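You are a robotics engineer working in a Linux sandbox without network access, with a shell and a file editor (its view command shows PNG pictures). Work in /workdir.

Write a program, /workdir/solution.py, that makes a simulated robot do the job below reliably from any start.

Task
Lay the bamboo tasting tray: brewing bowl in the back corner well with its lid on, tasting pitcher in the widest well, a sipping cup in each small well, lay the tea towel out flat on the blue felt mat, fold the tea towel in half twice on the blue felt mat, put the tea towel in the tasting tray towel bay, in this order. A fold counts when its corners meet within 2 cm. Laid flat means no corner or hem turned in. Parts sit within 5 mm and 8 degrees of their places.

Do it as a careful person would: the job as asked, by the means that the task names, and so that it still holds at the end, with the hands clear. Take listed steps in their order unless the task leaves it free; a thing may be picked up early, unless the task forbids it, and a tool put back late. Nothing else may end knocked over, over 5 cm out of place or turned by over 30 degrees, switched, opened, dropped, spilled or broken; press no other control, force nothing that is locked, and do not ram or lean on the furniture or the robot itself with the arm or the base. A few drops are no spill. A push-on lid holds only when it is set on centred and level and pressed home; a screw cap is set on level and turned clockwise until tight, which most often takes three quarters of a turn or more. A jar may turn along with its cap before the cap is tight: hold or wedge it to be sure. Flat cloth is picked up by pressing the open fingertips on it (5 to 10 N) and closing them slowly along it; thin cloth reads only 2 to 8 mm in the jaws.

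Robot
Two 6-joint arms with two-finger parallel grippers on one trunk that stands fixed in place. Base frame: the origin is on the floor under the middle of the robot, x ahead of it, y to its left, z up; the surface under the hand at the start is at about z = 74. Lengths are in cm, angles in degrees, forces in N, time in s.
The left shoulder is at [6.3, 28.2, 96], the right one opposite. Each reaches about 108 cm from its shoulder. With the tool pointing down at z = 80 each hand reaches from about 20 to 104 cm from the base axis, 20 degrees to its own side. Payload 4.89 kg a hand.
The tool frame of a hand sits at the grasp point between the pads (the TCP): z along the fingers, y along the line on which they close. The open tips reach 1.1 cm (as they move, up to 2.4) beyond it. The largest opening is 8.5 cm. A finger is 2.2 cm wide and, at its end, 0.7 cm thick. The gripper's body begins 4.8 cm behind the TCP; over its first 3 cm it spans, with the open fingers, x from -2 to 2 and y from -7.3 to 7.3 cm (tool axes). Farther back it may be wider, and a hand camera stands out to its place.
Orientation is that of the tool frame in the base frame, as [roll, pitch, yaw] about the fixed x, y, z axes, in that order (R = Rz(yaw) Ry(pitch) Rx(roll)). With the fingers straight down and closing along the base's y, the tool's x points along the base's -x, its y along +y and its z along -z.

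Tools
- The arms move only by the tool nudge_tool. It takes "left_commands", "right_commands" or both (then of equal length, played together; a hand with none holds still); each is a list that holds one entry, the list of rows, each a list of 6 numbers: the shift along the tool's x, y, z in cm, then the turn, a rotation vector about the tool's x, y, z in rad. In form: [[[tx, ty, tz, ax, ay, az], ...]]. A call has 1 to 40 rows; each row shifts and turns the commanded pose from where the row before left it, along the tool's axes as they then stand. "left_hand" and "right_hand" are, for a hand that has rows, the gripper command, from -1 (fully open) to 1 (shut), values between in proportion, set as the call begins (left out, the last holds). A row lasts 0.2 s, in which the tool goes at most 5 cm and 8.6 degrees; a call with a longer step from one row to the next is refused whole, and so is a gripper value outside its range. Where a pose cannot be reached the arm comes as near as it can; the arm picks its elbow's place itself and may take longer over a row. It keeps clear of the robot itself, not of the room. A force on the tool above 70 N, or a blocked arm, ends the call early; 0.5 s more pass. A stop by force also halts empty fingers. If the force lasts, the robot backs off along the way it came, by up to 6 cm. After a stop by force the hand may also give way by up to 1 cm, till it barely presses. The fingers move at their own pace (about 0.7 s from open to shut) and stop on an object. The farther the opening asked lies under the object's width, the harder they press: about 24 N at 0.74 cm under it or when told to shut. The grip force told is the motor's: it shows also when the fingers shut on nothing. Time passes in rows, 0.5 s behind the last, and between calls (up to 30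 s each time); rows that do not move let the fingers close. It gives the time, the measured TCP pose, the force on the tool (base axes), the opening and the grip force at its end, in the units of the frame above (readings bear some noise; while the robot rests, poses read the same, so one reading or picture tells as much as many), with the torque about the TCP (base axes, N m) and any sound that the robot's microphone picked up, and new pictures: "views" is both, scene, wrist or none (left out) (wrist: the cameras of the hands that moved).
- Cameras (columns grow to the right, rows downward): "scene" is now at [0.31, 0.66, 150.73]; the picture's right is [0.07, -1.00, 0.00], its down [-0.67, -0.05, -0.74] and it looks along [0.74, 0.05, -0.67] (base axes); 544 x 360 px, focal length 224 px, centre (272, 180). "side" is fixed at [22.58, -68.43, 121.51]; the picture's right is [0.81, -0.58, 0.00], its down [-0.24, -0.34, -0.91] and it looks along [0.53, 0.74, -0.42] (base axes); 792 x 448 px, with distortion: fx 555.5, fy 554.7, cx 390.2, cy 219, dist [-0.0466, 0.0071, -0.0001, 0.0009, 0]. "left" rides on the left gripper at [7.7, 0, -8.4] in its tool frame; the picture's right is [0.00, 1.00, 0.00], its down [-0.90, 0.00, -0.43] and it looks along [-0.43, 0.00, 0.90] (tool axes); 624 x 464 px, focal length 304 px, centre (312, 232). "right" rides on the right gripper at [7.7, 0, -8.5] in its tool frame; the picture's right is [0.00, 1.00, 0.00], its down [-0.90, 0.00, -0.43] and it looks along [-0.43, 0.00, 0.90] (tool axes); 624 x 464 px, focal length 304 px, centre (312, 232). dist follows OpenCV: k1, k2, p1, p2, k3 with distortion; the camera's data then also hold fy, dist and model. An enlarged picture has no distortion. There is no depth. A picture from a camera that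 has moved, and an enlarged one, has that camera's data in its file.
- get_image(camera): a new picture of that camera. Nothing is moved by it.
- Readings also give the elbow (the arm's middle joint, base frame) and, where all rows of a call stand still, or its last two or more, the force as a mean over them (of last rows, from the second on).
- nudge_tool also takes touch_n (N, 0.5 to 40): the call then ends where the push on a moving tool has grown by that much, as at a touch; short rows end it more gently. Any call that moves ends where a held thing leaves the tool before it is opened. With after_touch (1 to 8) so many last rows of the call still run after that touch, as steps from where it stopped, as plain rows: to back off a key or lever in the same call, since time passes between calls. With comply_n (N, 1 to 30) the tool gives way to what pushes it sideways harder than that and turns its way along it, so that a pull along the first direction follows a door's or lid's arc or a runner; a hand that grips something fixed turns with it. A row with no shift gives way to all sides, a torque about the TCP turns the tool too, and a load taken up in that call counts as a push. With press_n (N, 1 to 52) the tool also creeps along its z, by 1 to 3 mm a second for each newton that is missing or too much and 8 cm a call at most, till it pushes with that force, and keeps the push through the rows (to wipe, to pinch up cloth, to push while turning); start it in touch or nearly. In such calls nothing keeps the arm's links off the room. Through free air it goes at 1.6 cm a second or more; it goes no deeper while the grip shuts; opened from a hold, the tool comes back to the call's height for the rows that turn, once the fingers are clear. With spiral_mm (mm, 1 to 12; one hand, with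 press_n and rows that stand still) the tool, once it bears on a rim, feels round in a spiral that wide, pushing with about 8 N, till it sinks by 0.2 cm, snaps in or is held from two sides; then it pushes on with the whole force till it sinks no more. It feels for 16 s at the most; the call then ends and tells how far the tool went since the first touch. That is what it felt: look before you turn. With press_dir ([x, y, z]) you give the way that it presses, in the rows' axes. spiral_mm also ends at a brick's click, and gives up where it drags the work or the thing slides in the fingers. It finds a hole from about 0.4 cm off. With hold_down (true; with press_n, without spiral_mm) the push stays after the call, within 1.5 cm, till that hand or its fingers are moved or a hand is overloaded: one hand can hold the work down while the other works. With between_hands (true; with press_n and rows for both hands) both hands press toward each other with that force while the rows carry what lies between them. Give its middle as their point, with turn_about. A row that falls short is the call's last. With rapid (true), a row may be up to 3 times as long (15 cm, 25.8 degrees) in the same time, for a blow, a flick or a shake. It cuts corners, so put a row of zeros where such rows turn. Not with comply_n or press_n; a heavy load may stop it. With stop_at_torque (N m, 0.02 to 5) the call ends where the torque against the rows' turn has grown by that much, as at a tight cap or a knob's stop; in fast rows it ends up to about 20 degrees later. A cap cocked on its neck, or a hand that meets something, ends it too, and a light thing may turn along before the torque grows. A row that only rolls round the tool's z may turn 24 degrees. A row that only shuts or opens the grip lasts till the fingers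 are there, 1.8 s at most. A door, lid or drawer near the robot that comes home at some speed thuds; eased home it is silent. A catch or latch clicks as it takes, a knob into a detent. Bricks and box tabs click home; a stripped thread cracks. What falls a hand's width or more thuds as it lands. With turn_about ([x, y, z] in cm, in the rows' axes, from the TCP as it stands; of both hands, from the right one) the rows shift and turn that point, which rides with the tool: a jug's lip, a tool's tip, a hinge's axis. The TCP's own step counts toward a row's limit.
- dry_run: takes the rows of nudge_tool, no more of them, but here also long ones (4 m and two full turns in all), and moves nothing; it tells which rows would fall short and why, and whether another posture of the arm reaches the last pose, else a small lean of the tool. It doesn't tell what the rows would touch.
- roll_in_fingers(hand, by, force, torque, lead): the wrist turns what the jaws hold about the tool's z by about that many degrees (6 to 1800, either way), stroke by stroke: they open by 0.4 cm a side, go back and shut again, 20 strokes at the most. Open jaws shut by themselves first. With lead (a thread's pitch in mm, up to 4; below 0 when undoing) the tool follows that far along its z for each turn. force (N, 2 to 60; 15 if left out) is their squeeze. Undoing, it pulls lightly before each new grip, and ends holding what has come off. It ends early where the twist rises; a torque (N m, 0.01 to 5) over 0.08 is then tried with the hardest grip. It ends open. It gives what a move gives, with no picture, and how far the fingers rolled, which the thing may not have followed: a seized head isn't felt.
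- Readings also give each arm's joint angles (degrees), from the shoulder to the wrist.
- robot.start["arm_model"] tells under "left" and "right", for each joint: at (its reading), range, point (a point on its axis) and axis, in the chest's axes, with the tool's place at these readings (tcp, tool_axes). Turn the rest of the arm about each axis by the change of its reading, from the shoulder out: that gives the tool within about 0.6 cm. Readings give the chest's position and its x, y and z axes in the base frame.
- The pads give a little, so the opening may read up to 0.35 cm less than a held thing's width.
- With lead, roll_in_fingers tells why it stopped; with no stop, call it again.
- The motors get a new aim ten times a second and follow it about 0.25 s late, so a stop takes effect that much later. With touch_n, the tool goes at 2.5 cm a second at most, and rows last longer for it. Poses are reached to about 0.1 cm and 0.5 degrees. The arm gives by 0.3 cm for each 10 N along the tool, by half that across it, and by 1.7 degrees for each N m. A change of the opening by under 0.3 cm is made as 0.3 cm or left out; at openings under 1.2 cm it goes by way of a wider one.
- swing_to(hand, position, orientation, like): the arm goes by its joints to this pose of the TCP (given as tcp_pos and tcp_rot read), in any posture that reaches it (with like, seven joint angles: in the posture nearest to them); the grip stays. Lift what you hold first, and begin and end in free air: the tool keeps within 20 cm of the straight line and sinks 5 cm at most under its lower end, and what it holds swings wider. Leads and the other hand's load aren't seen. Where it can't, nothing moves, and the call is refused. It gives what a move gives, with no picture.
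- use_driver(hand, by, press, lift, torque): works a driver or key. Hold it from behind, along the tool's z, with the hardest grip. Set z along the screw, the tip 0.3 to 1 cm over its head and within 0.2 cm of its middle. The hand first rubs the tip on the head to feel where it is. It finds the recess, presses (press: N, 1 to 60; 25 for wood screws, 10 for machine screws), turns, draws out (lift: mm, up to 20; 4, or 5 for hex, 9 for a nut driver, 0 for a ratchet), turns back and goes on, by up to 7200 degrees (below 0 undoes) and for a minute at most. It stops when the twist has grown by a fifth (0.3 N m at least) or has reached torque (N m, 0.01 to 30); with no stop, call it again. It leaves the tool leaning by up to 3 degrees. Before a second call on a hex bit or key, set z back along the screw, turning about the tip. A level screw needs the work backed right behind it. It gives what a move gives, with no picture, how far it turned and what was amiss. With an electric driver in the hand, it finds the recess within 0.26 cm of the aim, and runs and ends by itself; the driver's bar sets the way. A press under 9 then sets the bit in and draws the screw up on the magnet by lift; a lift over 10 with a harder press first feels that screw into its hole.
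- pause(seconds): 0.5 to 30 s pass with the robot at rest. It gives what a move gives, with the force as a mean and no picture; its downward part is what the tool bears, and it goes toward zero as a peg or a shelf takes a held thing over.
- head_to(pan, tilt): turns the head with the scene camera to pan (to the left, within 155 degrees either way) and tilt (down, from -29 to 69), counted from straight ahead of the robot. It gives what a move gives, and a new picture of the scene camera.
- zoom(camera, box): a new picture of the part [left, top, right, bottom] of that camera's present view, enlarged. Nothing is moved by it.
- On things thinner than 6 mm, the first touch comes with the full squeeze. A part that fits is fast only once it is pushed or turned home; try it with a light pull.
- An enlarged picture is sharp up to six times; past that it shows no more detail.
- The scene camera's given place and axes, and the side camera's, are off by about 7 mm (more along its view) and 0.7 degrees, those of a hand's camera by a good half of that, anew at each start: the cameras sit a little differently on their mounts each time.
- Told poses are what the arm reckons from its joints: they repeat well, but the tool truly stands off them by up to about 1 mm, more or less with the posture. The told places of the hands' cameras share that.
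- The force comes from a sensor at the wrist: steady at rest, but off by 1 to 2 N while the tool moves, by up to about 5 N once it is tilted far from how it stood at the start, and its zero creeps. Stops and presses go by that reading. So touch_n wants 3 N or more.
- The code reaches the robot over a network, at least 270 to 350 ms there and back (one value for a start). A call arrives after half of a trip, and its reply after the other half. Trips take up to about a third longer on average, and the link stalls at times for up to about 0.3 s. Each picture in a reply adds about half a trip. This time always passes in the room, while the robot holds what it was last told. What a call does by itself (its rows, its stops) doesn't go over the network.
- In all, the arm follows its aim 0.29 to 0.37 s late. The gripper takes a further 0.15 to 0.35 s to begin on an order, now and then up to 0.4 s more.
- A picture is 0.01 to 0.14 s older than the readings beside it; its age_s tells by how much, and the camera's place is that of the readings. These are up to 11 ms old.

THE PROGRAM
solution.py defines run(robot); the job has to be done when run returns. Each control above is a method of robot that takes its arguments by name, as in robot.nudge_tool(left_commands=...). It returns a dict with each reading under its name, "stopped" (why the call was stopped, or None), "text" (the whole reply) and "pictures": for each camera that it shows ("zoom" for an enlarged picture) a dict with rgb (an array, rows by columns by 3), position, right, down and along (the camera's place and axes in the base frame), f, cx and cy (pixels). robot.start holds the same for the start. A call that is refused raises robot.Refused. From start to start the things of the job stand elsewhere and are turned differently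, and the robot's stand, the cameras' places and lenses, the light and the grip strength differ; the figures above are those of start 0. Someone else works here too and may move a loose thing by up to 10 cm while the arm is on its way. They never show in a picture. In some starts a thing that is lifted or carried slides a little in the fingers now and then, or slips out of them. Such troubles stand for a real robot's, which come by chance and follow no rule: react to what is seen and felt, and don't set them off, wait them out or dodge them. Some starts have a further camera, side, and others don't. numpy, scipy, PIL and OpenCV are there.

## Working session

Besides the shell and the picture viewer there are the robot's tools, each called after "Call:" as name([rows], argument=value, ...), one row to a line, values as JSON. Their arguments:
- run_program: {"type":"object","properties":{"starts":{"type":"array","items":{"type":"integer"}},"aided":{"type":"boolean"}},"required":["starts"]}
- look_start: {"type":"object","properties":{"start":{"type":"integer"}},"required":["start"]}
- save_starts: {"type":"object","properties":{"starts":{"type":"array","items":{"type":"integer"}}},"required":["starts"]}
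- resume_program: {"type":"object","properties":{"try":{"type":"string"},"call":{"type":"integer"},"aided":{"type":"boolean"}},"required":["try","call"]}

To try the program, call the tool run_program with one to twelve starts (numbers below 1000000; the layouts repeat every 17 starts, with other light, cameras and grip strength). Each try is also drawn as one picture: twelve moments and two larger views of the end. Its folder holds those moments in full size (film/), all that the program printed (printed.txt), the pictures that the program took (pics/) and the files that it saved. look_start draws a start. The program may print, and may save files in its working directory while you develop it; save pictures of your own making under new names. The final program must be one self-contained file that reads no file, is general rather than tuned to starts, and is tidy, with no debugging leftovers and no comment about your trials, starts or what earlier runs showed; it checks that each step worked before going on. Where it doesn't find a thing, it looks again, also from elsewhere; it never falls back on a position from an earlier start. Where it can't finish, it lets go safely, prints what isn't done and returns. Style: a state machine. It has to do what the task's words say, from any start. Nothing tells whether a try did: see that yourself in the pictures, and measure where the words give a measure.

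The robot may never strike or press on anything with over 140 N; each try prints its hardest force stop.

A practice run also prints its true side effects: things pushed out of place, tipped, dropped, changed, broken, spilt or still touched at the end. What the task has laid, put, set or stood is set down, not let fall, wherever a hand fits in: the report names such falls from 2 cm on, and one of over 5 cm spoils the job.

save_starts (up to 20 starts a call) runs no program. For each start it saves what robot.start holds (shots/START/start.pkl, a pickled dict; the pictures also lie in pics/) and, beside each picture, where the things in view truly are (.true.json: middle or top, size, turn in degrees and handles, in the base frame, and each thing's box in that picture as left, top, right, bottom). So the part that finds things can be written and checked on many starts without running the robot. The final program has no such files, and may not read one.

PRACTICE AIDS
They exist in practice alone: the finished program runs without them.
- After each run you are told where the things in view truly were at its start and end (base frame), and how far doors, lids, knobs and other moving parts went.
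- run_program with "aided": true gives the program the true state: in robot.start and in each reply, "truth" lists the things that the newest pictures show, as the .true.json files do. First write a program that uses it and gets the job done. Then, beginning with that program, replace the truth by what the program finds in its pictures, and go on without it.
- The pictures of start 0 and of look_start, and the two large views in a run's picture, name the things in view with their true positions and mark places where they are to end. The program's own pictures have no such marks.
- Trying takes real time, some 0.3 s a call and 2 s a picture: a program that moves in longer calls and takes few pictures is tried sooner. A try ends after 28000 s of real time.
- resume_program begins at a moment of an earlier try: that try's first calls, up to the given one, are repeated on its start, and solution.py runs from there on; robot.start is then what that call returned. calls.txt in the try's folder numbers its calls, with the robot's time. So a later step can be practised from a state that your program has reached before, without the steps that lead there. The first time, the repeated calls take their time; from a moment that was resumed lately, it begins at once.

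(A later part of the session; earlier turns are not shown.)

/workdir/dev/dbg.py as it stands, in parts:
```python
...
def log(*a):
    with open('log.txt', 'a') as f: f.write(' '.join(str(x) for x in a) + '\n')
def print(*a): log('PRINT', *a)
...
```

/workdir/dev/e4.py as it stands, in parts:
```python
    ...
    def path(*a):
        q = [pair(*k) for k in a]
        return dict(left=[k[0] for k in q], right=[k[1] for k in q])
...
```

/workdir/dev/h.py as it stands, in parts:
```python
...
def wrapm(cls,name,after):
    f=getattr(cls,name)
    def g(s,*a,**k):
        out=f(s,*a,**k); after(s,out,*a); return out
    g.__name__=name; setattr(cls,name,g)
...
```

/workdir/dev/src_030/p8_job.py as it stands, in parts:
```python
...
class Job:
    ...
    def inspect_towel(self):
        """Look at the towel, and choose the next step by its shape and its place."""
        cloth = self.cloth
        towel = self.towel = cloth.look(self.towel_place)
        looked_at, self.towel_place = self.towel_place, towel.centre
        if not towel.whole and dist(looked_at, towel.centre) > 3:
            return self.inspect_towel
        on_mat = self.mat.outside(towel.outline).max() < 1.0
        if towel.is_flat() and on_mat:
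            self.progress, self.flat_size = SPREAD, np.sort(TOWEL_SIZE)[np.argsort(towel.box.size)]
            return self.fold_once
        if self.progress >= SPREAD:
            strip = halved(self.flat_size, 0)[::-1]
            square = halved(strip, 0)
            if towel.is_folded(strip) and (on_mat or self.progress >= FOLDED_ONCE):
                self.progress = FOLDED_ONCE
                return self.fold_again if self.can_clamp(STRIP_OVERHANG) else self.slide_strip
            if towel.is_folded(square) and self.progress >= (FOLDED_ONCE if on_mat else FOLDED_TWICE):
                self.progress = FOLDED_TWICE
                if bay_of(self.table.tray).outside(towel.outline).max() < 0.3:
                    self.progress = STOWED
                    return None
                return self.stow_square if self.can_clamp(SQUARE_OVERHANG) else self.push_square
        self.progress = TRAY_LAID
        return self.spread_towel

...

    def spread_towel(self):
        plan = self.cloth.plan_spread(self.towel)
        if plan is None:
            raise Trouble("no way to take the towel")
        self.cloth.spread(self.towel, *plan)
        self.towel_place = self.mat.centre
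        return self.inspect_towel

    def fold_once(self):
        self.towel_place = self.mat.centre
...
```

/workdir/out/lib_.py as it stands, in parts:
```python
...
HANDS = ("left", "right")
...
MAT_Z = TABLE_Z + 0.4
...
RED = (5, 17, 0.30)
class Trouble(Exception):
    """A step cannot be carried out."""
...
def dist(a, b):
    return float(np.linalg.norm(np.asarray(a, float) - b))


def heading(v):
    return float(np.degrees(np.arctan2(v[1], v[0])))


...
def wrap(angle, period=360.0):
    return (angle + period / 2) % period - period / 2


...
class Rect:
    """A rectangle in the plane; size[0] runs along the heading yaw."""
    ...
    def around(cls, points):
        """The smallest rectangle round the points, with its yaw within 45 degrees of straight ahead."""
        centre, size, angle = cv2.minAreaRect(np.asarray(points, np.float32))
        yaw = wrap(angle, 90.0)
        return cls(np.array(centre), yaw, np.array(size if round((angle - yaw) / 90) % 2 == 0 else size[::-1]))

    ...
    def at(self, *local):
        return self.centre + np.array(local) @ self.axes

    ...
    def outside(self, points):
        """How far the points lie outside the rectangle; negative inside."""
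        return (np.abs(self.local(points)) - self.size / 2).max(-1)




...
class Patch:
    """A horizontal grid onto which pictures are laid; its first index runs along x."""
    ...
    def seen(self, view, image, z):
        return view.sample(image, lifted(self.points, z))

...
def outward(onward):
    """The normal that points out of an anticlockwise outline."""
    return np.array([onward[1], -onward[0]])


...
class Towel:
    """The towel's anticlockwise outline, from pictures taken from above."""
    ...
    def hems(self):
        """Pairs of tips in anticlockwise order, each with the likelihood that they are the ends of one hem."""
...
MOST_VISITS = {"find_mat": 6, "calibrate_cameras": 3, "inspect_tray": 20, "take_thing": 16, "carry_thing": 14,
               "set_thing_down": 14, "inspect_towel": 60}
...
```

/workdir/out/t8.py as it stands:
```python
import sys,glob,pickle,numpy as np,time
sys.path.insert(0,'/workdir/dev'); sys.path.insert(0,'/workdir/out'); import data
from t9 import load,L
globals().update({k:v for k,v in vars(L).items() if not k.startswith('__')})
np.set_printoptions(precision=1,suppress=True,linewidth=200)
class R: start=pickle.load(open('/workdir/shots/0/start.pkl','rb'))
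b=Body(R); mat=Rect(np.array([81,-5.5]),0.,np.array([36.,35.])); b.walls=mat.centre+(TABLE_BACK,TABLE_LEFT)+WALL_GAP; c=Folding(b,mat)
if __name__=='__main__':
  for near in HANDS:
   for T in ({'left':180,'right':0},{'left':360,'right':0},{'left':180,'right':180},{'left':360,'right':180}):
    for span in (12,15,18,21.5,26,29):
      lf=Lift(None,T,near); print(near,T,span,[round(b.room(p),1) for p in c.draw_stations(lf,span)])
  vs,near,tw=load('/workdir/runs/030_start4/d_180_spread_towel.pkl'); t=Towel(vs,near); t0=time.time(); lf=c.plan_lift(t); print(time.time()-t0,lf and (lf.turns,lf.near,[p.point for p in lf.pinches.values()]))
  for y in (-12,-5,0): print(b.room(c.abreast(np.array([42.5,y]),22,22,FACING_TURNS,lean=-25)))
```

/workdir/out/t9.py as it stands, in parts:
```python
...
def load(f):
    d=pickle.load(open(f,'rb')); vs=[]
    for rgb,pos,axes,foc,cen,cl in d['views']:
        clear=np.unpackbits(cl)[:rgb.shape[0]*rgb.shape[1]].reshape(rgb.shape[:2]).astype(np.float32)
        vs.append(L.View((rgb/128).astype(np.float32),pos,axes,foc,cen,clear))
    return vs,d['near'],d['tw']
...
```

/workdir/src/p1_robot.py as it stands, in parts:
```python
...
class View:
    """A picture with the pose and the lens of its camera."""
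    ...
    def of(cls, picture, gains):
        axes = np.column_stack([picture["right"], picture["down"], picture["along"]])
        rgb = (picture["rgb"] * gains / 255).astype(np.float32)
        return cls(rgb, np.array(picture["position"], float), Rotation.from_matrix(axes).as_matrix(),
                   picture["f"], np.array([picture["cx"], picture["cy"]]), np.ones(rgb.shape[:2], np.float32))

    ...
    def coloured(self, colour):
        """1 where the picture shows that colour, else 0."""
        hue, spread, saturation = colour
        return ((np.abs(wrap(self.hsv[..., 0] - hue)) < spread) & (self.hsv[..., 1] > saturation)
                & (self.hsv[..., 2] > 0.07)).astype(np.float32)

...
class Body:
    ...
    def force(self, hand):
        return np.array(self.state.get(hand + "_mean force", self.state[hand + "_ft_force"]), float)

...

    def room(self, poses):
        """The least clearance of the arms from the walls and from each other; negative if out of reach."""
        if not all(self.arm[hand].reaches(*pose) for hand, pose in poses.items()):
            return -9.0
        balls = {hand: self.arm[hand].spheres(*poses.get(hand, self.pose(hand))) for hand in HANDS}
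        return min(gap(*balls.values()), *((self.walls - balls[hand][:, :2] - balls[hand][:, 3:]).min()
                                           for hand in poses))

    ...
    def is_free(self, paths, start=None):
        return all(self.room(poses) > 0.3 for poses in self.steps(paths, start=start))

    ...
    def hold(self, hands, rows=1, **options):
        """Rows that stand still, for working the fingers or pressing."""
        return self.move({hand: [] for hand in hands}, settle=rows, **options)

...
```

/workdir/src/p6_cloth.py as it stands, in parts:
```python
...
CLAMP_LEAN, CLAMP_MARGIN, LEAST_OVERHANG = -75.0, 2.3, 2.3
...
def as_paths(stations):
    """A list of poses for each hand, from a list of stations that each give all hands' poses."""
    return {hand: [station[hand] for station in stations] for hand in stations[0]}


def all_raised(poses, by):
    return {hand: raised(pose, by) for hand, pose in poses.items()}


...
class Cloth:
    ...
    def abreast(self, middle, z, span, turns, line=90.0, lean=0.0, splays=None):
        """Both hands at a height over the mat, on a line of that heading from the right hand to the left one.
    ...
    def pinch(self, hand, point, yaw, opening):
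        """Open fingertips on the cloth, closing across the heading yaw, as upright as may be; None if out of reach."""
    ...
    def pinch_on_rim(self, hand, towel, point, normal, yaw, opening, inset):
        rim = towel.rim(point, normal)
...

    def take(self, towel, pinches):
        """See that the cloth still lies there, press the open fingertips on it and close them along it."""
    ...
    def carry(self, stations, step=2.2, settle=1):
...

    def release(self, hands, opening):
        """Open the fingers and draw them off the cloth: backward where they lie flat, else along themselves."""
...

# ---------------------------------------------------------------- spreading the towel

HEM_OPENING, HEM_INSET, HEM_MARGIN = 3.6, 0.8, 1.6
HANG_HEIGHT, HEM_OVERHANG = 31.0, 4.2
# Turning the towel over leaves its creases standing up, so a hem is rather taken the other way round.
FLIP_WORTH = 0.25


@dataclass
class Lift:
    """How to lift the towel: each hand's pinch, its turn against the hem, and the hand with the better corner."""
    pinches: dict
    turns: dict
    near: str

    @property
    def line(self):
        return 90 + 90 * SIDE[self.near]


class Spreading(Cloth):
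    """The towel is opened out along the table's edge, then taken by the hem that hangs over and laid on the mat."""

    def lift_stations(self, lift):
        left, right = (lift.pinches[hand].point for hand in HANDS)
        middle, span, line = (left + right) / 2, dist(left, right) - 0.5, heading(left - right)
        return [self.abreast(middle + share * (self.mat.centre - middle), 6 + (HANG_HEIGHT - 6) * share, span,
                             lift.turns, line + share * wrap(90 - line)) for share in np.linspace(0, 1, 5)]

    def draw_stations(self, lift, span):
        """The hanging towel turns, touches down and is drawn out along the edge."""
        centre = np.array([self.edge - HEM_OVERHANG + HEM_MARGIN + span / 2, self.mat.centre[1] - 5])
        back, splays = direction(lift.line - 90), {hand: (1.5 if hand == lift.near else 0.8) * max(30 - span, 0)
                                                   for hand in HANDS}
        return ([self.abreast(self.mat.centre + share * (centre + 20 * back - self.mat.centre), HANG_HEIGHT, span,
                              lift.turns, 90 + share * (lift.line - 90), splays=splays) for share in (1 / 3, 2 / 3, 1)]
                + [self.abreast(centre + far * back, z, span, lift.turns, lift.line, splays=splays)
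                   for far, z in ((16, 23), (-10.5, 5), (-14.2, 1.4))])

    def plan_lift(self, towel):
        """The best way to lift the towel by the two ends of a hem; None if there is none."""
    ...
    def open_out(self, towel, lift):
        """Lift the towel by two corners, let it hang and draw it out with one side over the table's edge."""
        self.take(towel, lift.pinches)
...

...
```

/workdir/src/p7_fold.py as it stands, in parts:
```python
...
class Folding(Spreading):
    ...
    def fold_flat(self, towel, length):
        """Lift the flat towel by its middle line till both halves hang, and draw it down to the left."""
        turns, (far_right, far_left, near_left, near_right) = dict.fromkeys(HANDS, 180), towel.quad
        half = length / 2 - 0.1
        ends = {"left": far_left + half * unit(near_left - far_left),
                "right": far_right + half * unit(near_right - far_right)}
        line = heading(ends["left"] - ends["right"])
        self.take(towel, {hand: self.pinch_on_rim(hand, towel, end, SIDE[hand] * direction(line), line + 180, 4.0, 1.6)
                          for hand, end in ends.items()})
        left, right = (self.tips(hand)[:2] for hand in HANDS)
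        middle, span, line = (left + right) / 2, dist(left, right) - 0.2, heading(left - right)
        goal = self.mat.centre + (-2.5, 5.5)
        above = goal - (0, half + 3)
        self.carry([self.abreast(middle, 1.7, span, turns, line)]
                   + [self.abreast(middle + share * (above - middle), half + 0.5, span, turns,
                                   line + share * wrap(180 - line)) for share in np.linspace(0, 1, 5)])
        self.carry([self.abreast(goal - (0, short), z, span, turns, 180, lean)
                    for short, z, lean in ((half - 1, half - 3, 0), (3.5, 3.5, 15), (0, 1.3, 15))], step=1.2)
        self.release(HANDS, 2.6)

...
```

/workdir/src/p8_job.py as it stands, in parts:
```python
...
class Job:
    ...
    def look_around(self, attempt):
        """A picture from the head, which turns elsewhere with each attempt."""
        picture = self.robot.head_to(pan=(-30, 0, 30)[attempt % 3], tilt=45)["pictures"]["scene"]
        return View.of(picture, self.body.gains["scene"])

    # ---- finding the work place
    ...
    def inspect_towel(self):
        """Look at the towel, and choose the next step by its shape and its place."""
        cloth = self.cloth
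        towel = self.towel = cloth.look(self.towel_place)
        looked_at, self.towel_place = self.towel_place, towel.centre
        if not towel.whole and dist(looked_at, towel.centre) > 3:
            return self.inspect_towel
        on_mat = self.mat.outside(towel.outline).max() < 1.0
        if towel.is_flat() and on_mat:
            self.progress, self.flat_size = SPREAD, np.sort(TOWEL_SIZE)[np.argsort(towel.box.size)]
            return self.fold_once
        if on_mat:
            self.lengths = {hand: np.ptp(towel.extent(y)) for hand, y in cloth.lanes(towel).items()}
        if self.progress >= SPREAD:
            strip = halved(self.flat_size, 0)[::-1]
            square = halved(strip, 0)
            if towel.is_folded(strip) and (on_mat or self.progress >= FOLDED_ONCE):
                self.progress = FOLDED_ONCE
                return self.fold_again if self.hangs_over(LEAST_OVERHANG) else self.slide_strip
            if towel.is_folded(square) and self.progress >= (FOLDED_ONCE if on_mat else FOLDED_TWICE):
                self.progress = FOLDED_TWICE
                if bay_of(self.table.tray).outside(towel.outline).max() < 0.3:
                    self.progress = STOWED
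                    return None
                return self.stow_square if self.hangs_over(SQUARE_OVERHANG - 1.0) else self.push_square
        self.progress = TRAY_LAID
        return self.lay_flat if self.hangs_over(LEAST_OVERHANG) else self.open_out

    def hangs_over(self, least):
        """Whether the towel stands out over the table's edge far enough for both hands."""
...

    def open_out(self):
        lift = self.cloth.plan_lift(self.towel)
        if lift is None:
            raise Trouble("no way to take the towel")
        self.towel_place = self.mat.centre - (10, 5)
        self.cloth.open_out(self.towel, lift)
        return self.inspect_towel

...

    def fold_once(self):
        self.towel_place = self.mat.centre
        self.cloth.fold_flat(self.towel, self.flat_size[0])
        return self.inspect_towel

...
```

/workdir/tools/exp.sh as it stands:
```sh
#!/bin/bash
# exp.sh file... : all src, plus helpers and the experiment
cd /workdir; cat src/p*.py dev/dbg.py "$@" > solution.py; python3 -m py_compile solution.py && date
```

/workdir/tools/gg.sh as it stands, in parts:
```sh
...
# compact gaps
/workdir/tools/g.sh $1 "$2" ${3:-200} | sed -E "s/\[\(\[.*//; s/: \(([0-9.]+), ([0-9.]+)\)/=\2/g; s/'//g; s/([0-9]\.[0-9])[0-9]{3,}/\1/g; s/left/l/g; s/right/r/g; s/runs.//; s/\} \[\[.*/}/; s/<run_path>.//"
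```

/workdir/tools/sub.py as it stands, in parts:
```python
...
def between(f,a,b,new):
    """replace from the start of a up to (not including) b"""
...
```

```bash
cd /workdir && cat > /tmp/ed.py <<'E'
import sys; sys.path.insert(0,'/workdir/tools'); from sub import *
between('src/p6_cloth.py','# ---------------------------------------------------------------- spreading the towel',None,'''# ---------------------------------------------------------------- spreading the towel

HEM_OPENING, HEM_INSET, HEM_MARGIN = 3.6, 0.8, 1.6
HANG_HEIGHT = 31.0
# Turning the towel over leaves its creases standing up, so a hem is rather taken the other way round.
FLIP_WORTH = 0.25


class Spreading(Cloth):
    """The towel is lifted by the two ends of a hem, hangs out and is drawn over the mat."""

    def lift_stations(self, pinches, turns):
        left, right = (pinches[hand].point for hand in HANDS)
        middle, span, line = (left + right) / 2, dist(left, right) - 0.5, heading(left - right)
        return [self.abreast(middle + share * (self.mat.centre - middle), 6 + (HANG_HEIGHT - 6) * share, span, turns,
                             line + share * wrap(90 - line)) for share in np.linspace(0, 1, 5)]

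    def lay_stations(self, span, turns):
        """The hanging towel touches down beyond the mat's middle and is drawn out towards the robot."""
        return [self.abreast(self.mat.centre + (x, 0), z, span, turns)
                for x, z in ((22, HANG_HEIGHT), (22, 29), (17, 23), (-10.5, 5), (-14.2, 1.4))]

    def plan_lift(self, towel):
        """The best hem to lift the towel by, as each hand's pinch and its turn against the hem; None if none does."""
        most, best = 0.0, None
        for merit, first, second in towel.hems():
            ends = [(first.point + HEM_MARGIN * first.onward, outward(first.onward), heading(first.onward)),
                    (second.point + HEM_MARGIN * second.back, -outward(second.back), heading(second.back))]
            for flipped, halves in product((False, True), product((0, 180), repeat=2)):
                worth = merit * (FLIP_WORTH if flipped else 1.0) * 0.97 ** (sum(halves) / 180)
                if worth <= most:
                    continue
                pinches = {hand: self.pinch_on_rim(hand, towel, point, normal, yaw + half, HEM_OPENING, HEM_INSET)
                           for hand, (point, normal, yaw), half in zip(HANDS, ends[::-1] if flipped else ends, halves)}
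                if None in pinches.values():
                    continue
                turns = {"left": 180 + halves[0], "right": halves[1]}
                poses = {hand: pinch.pose for hand, pinch in pinches.items()}
                stations = [poses, *self.lift_stations(pinches, turns), *self.lay_stations(26.0, turns)]
                if self.body.is_free(as_paths(stations), start=all_raised(poses, 5)):
                    most, best = worth, (pinches, turns)
        return best

    def pull(self):
        """How hard the towel draws the hands together."""
        self.body.hold(HANDS, rows=3)
        return (self.body.force("right") - self.body.force("left"))[1] / 2

    def stretch(self, turns):
        """Part the hands till the hem between them is just taut; gives their distance."""
        span, slack = self.span(), self.pull()
        while span < 31:
            span += 1.0
            self.carry([self.abreast(self.mat.centre, HANG_HEIGHT, span, turns)], step=0.4, settle=0)
            pull = self.pull() - slack
            if pull > 0.9:
                return span - pull / 2.2
        return span

    def breadth(self, span, turns):
        """How broad the head's camera sees the towel hang with the wrists so turned; 0 if they cannot be."""
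        hanging = self.abreast(self.mat.centre, HANG_HEIGHT, span, turns)
        if not self.body.is_free(as_paths([hanging, *self.lay_stations(span, turns)])):
            return 0.0
        self.carry([hanging], settle=3)
        view, across = self.body.overview(), Patch(self.mat.centre, (0.0, 22.0), 0.1)
        return np.mean([across.seen(view, view.coloured(RED), MAT_Z + z).sum() for z in range(10, 25)]) * across.step

    def fan_out(self, span, turns):
        """Cloth beyond a pinch tends to curl: turn each wrist as far as that makes the towel hang broader."""
        broadest = self.breadth(span, turns)
        for hand, by in product(HANDS, (22, -22)):
            for _ in range(2):
                tried = {**turns, hand: turns[hand] + by}
                breadth = self.breadth(span, tried)
                if breadth < broadest + 0.2:
                    break
                turns, broadest = tried, breadth
        return turns

    def spread(self, towel, pinches, turns):
        self.take(towel, pinches)
        self.carry(self.lift_stations(pinches, turns), step=2.5)
        span = self.stretch(turns)
        stations = self.lay_stations(span, self.fan_out(span, turns))
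        self.carry(stations[:1], settle=4)
        self.carry(stations[1:])
        self.release(HANDS, 5.5)
''')
sub('src/p1_robot.py','''    def room(self, poses):''','''    def overview(self, pan=0):
        return View.of(self.robot.head_to(pan=pan, tilt=45)["pictures"]["scene"], self.gains["scene"])

    def room(self, poses):''')
sub('src/p8_job.py','''        picture = self.robot.head_to(pan=(-30, 0, 30)[attempt % 3], tilt=45)["pictures"]["scene"]
        return View.of(picture, self.body.gains["scene"])
''','''        return self.body.overview(pan=(-30, 0, 30)[attempt % 3])
''')
sub('src/p8_job.py','return self.lay_flat if self.hangs_over(LEAST_OVERHANG) else self.open_out','return self.spread_towel')
between('src/p8_job.py','    def open_out(self):','    def fold_once','''    def spread_towel(self):
        lift = self.cloth.plan_lift(self.towel)
        if lift is None:
            raise Trouble("no way to take the towel")
        self.cloth.spread(self.towel, *lift)
        self.towel_place = self.mat.centre
        return self.inspect_towel

''')
sub('src/p7_fold.py','(-2.5, 5.5)','(-2.5, 8.5)')
E
python3 /tmp/ed.py; cat > out/t12.py <<'E'
from t8 import *
rows=[]
for f in sorted(glob.glob('/workdir/runs/0[23][0-9]_start*/d_*.pkl')):
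    try: d=pickle.load(open(f,'rb'))
    except Exception as e: continue
    tw=d.get('tw')
    if not tw or tw['lies_open']<0.88 or '031' in f: continue
    vs,near,tw=load(f)
    try: t=Towel(vs,near)
    except Exception: continue
    O=np.array(tw['own_corners']); e=[dist(O[k,:2],O[(k+1)%4,:2]) for k in range(4)]
    rows.append((f,t.outline,t.area,t.quad,tw,[min(t.corners,key=lambda c:dist(c.point,p)).bluntness for p in t.quad]))
pickle.dump(rows,open('flat.pkl','wb')); print(len(rows))
E
cd out; cat ../dev/data.py | head -20; python3 t12.py
```

```text
import pickle, json, glob, sys, cv2, numpy as np
sys.path.insert(0,'/workdir')
def lib():
    ns={}
    src=''.join(open(f).read() for f in sorted(glob.glob('/workdir/src/p*.py')))
    open('/workdir/out/lib_.py','w').write(src)
    sys.path.insert(0,'/workdir/out')
    import importlib, lib_
    return importlib.reload(lib_)
def views(s, run='010'):
    d=pickle.load(open(f'/workdir/runs/{run}_start{s}/views.pkl','rb'))
    for k in d: d[k]['rgb']=cv2.imdecode(d[k]['rgb'],1)
    return d
def truth(s):
    T=[]
    seen=set()
    for f in sorted(glob.glob(f'/workdir/shots/{s}/pics/*.true.json')):
        for t in json.load(open(f))['things']:
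            k=(t['name'],tuple(t.get('centre',t.get('top'))))
            if k not in seen: seen.add(k); T.append(t)
56
```

```bash
cd /workdir && cat > dev/x.py <<'E'
SKIP_TRAY=True
MOST_VISITS.update(spread_towel=3)
wrapm(Spreading,'breadth',lambda s,o,span,T: log('BREADTH',T,round(o,2)))
wrapm(Spreading,'fan_out',lambda s,o,span,T: log('NOTE','t%d,%d'%(o['left']-T['left'],o['right']-T['right'])))
def variant(v,j):
    global HEM_INSET
    HEM_INSET=(0.8,0.35)[v%2]; log('VARIANT',HEM_INSET)
E
tools/exp.sh dev/h.py dev/x.py; cd out; cat > t13.py <<'E'
from t8 import *
rows=pickle.load(open('flat.pkl','rb'))
for f,ol,area,quad,tw,bl in sorted(rows,key=lambda r:r[2]):
    O=np.array(tw['own_corners']); e=np.array([dist(O[k,:2],O[(k+1)%4,:2]) for k in range(4)]); dg=[dist(O[0,:2],O[2,:2]),dist(O[1,:2],O[3,:2])]
    box=Rect.around(ol)
    # rectangle fitted to the sides
    p=least_squares(lambda p:Rect(p[:2],p[2],p[3:]).outside(ol),np.r_[box.centre,box.yaw,box.size],loss='cauchy',f_scale=.15).x
    R=Rect(p[:2],p[2],p[3:]); cs=[R.at(*(R.size/2*s)) for s in ((1,-1),(1,1),(-1,1),(-1,-1))]
    cd=[np.linalg.norm(ol-c,axis=1).min() for c in cs]
    print(f[14:-4].ljust(36),'%.0f'%area,tw['lies_open'],tw['top_z'],'edges',e,np.array(dg),'size',R.size,'dent %.1f'%-R.outside(ol).min(),'corner',np.array(cd),'bl',np.array(bl))
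E
python3 t13.py
```

```text
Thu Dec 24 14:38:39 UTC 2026
029_start4/d_060_spread_towel        708 0.88 77.1 edges [22.6 28.8 22.9 28.2] [37.1 35.8] size [29.2 24.6] dent 1.5 corner [1.5 0.4 1.3 0.1] bl [0.2 0.1 0.3 0.3]
029_start7/d_059_spread_towel        708 0.9 76.9 edges [22.  28.8 21.8 29.8] [36.6 36.6] size [29.4 23.9] dent 0.9 corner [0.3 0.3 0.1 0.1] bl [0.6 0.1 0.2 0.4]
029_start9/d_060_spread_towel        713 0.89 76.3 edges [20.8 29.6 24.4 29.8] [38.7 35.8] size [29.4 23.9] dent 0.6 corner [0.6 0.3 0.2 0.7] bl [0.3 0.2 0.3 0.3]
027_start6/d_059_spread_towel        714 0.89 77.2 edges [23.2 28.7 25.  29.8] [38.5 37.3] size [29.5 24.2] dent 1.5 corner [1.  0.4 0.2 0.7] bl [0.8 0.1 0.2 0.2]
029_start2/d_058_spread_towel        717 0.89 76.0 edges [22.5 29.4 21.6 29.3] [36.8 36.6] size [29.4 24.1] dent 0.3 corner [0.2 0.2 0.5 0.1] bl [0.5 0.2 0.2 0.3]
030_start6/d_291_spread_towel        717 0.88 76.1 edges [22.7 17.4 25.6 29.4] [38.7 24.7] size [27.2 29.1] dent 6.0 corner [0.4 0.8 8.4 1.1] bl [0.3 0.3 0.5 0.2]
032_start3/d_082_open_out            720 0.9 75.5 edges [22.2 29.7 21.5 29.7] [37.1 36.6] size [29.6 24. ] dent 0.3 corner [0.1 0.2 0.5 0. ] bl [0.5 0.2 0.4 0.5]
027_start11/d_059_spread_towel       724 0.9 77.2 edges [24.2 28.9 26.7 27.7] [39.6 36.4] size [29.4 25.8] dent 3.2 corner [1.8 0.4 1.8 0.1] bl [1.2 0.2 0.8 0.3]
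027_start10/d_060_spread_towel       735 0.91 77.2 edges [24.  28.9 26.5 29.7] [39.7 37.6] size [29.3 25.8] dent 3.1 corner [2.1 0.4 0.4 0.1] bl [1.2 0.2 0.2 0.3]
027_start7/d_058_spread_towel        743 0.93 77.2 edges [24.7 28.7 26.5 29.5] [39.6 37.9] size [29.2 26.1] dent 3.2 corner [1.8 0.4 0.4 0.1] bl [1.1 0.2 0.3 0.3]
030_start4/d_239_spread_towel        763 0.96 75.9 edges [27.3 28.2 25.8 28.3] [38.8 38.7] size [28.1 27.1] dent 0.9 corner [0.5 0.1 1.1 0.5] bl [0.3 0.1 0.4 0.3]
030_start4/d_220_spread_towel        766 0.95 76.2 edges [26.6 29.4 26.2 28.3] [39.  39.2] size [26.1 29.1] dent 0.6 corner [0.6 0.5 0.7 0.4] bl [0.4 0.3 0.3 0.2]
027_start7/d_078_fold_once           771 0.95 75.7 edges [26.2 29.3 26.1 28.9] [39.  39.3] size [26.2 29.1] dent 0.3 corner [0.5 0.5 0.5 0.3] bl [0.3 0.3 0.4 0.3]
029_start9/d_077_fold_once           773 0.96 75.9 edges [26.1 29.4 26.4 29. ] [39.  39.5] size [26.3 29.3] dent 1.0 corner [0.2 0.5 0.8 0.3] bl [0.3 0.2 0.2 0.3]
027_start11/d_076_fold_once          776 0.95 76.2 edges [26.1 29.5 24.8 25.9] [38.8 36.3] size [26.8 29.2] dent 1.5 corner [0.4 0.4 1.2 2. ] bl [0.3 0.4 0.6 0.1]
027_start6/d_077_fold_once           778 0.97 75.8 edges [26.2 29.1 26.3 29.4] [39.1 39.5] size [26.2 29.5] dent 0.3 corner [0.4 0.5 0.4 0.1] bl [0.3 0.3 0.4 0.3]
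029_start5/d_060_fold_once           779 0.96 75.9 edges [27.3 29.2 24.7 28.2] [39.  38.4] size [29.2 26.8] dent 1.1 corner [0.4 0.4 1.5 1.3] bl [0.4 0.1 0.2 0.1]
030_start6/d_189_fold_once           780 0.96 76.1 edges [27.5 28.3 21.5 29.6] [35.7 39.8] size [29.1 27.2] dent 2.6 corner [0.5 0.4 0.4 2.8] bl [0.4 0.2 0.2 0.4]
027_start2/d_060_fold_once           781 0.98 76.4 edges [27.5 28.5 25.5 29.6] [39.2 39.5] size [29.4 26.6] dent 1.6 corner [0.9 0.1 0.2 1.2] bl [0.5 0.1 0.3 0.3]
030_start5/d_190_fold_once           781 0.97 75.9 edges [27.4 27.7 26.6 28.3] [39.1 38.8] size [29.2 26.7] dent 0.9 corner [0.4 0.4 1.3 0.9] bl [0.4 0.2 0.3 0.6]
029_start11/d_060_fold_once          786 0.97 76.7 edges [27.3 28.9 22.9 29.8] [37.3 39.8] size [29.3 27.1] dent 2.3 corner [0.5 0.4 0.5 2.9] bl [0.4 0.2 0.2 0.1]
029_start1/d_060_fold_once           786 0.98 75.8 edges [27.4 29.4 26.  28.5] [39.8 39. ] size [29.2 26.9] dent 1.2 corner [0.2 0.5 1.4 0.6] bl [0.5 0.1 0.2 0.3]
027_start10/d_077_fold_once          786 0.96 75.8 edges [26.2 29.3 26.5 29.3] [39.3 39.5] size [26.4 29.4] dent 0.3 corner [0.3 0.5 0.5 0.4] bl [0.2 0.4 0.4 0.2]
030_start7/d_215_fold_once           787 0.96 76.6 edges [27.4 29.5 24.  28. ] [40. 37.] size [29.4 27. ] dent 1.6 corner [0.3 0.4 2.2 0.4] bl [0.3 0.1 0.6 0.2]
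032_start2/d_086_fold_once           788 0.97 76.2 edges [27.8 29.4 25.5 28.5] [40.  38.7] size [29.1 27. ] dent 1.4 corner [0.3 0.4 1.8 0.6] bl [0.3 0.2 0.7 0.2]
029_start0/d_058_fold_once           789 0.98 76.4 edges [27.1 28.7 26.9 29.6] [40.  39.4] size [29.4 26.9] dent 1.8 corner [0.8 0.4 0.3 0.1] bl [0.7 0.2 0.1 0.2]
027_start1/d_060_fold_once           790 0.98 75.8 edges [27.5 29.4 26.  28.4] [39.7 39.1] size [29.2 27. ] dent 1.3 corner [0.2 0.3 1.5 0.7] bl [0.4 0.  0.3 0.2]
029_start8/d_058_fold_once           791 0.97 76.1 edges [27.3 29.4 25.9 28.2] [39.8 38.6] size [29.1 27.1] dent 1.2 corner [0.5 0.4 1.7 0.5] bl [0.4 0.2 0.5 0.2]
029_start7/d_077_fold_once           791 0.97 75.7 edges [26.4 29.6 26.5 29.3] [39.6 39.6] size [27.  29.3] dent 0.6 corner [0.3 0.5 0.9 0.8] bl [0.2 0.3 0.3 0.3]
030_start9/d_202_fold_once           791 0.98 76.0 edges [27.2 28.7 26.4 29.8] [39.8 39.6] size [29.4 26.8] dent 1.4 corner [0.7 0.3 0.2 0.4] bl [0.5 0.1 0.3 0.5]
032_start6/d_085_fold_once           791 0.97 75.7 edges [27.6 29.3 25.5 29.6] [39.5 39.8] size [26.9 29.1] dent 0.7 corner [0.3 0.7 0.9 0.3] bl [0.4 0.2 0.2 0.4]
030_start8/d_190_fold_once           791 0.98 75.8 edges [27.5 29.5 26.  28.4] [39.9 39. ] size [29.3 27.1] dent 1.1 corner [0.3 0.5 1.3 0.5] bl [0.4 0.3 0.3 0.3]
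030_start1/d_190_fold_once           792 0.99 76.1 edges [27.5 29.6 26.7 28.2] [40.1 39.1] size [29.2 27.1] dent 1.3 corner [0.2 0.4 1.5 0.3] bl [0.3 0.2 0.2 0.3]
027_start4/d_060_fold_once           793 0.98 75.7 edges [27.5 29.4 25.8 28.5] [39.8 38.9] size [29.2 27.1] dent 0.9 corner [0.4 0.4 1.2 0.5] bl [0.3 0.2 0.2 0.6]
030_start2/d_188_fold_once           793 0.98 75.6 edges [27.5 29.4 26.1 28.3] [40.  38.8] size [29.3 27.1] dent 1.4 corner [0.4 0.4 1.4 0.4] bl [0.4 0.2 0.2 0.2]
027_start8/d_060_fold_once           794 0.98 75.8 edges [27.5 29.5 25.1 28.4] [39.9 38.2] size [29.3 27.1] dent 1.1 corner [0.4 0.3 1.3 0.5] bl [0.3 0.1 0.6 0.4]
027_start5/d_058_fold_once           796 0.98 75.6 edges [27.3 29.5 26.  27.9] [40.  38.3] size [29.3 27.1] dent 1.0 corner [0.4 0.4 1.5 0.5] bl [0.3 0.1 0.4 0.4]
032_start1/d_084_fold_once           796 0.99 76.1 edges [27.5 29.6 25.8 28.3] [40.2 38.3] size [29.3 27.2] dent 1.6 corner [0.3 0.2 1.7 0.4] bl [0.3 0.2 0.1 0.3]
029_start4/d_101_fold_once           796 0.99 75.7 edges [27.4 28.9 26.2 28.5] [39.5 39.1] size [29.4 27.3] dent 1.1 corner [0.3 0.5 1.5 0.7] bl [0.2 0.2 0.7 0.8]
032_start11/d_082_fold_once          797 0.98 76.5 edges [26.5 29.6 26.8 29.8] [40.2 39.6] size [29.5 27.1] dent 1.8 corner [1.  0.2 0.2 0.5] bl [0.7 0.3 0.3 0.4]
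032_start9/d_082_fold_once           798 0.98 75.9 edges [27.5 29.4 26.1 28.5] [40.  38.9] size [29.3 27.2] dent 1.1 corner [0.2 0.3 1.4 0.6] bl [0.4 0.2 0.3 0.3]
029_start3/d_059_fold_once           800 0.99 75.5 edges [27.1 29.5 26.1 29.5] [40.  39.5] size [29.3 27.1] dent 0.6 corner [0.5 0.3 0.8 0.3] bl [0.4 0.2 0.3 0.2]
029_start6/d_059_fold_once           801 0.99 75.3 edges [27.3 29.3 26.6 29.6] [40.1 39.8] size [29.2 27.1] dent 0.4 corner [0.5 0.4 0.5 0.2] bl [0.3 0.2 0.2 0.2]
030_start3/d_189_fold_once           802 0.99 75.4 edges [27.1 29.3 26.3 29.1] [40.  39.2] size [29.3 27.1] dent 0.6 corner [0.8 0.6 0.6 0.3] bl [0.3 0.2 0.4 0.3]
030_start10/d_202_fold_once          802 0.98 75.4 edges [27.5 29.5 26.6 29.5] [40.2 40. ] size [29.3 27.1] dent 0.3 corner [0.5 0.4 0.3 0.3] bl [0.3 0.1 0.3 0.2]
029_start10/d_058_fold_once          802 0.99 75.7 edges [27.2 29.4 26.  29.6] [39.8 39.7] size [29.4 27. ] dent 0.4 corner [0.5 0.4 0.5 0.5] bl [0.4 0.4 0.3 0.3]
027_start9/d_056_fold_once           803 1.0 75.6 edges [27.1 29.6 25.7 29.4] [40.  39.2] size [29.3 27.1] dent 0.6 corner [0.5 0.4 0.8 0.3] bl [0.2 0.4 0.6 0.2]
032_start5/d_082_fold_once           804 0.99 75.6 edges [27.4 29.3 26.1 27.9] [39.9 38.5] size [29.5 27.2] dent 1.2 corner [0.4 0.3 1.8 0.7] bl [0.5 0.2 0.6 0. ]
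032_start0/d_084_fold_once           804 0.99 75.9 edges [27.5 29.4 25.9 29.5] [39.8 39.7] size [27.3 29.2] dent 0.5 corner [0.2 0.4 0.7 0.1] bl [0.4 0.2 0.3 0.3]
027_start3/d_059_fold_once           804 0.99 75.3 edges [27.3 29.4 26.6 29.2] [40.  39.7] size [29.3 27.2] dent 0.3 corner [0.5 0.4 0.4 0.4] bl [0.3 0.3 0.4 0.2]
032_start8/d_082_fold_once           805 0.98 75.8 edges [27.3 29.4 26.4 29.8] [39.9 40.1] size [29.6 27. ] dent 0.4 corner [0.3 0.3 0.2 0.7] bl [0.3 0.2 0.3 0.3]
032_start4/d_083_fold_once           806 1.0 76.2 edges [27.4 29.5 26.7 28.2] [40.3 38.8] size [29.4 27.4] dent 1.3 corner [0.6 0.2 1.6 0.4] bl [0.3 0.4 0.4 0.3]
030_start0/d_188_fold_once           806 0.98 75.5 edges [27.4 29.6 26.4 29.8] [40.1 40. ] size [29.5 27.1] dent 0.3 corner [0.4 0.2 0.4 0.4] bl [0.3 0.1 0.4 0.2]
032_start10/d_082_fold_once          807 0.99 75.4 edges [27.7 29.5 26.4 28.9] [40.2 39.4] size [29.2 27.3] dent 0.6 corner [0.4 0.3 0.8 0.5] bl [0.3 0.2 0.3 0.2]
027_start0/d_058_fold_once           807 1.0 75.4 edges [27.3 29.5 26.8 29.7] [40.1 40.2] size [29.5 27.1] dent 0.4 corner [0.4 0.4 0.2 0.5] bl [0.4 0.2 0.1 0.2]
032_start7/d_082_fold_once           813 1.0 75.3 edges [27.7 29.7 26.8 29.8] [40.3 40.3] size [29.6 27.3] dent 0.4 corner [0.4 0.3 0.4 0.5] bl [0.4 0.2 0.3 0.1]
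```

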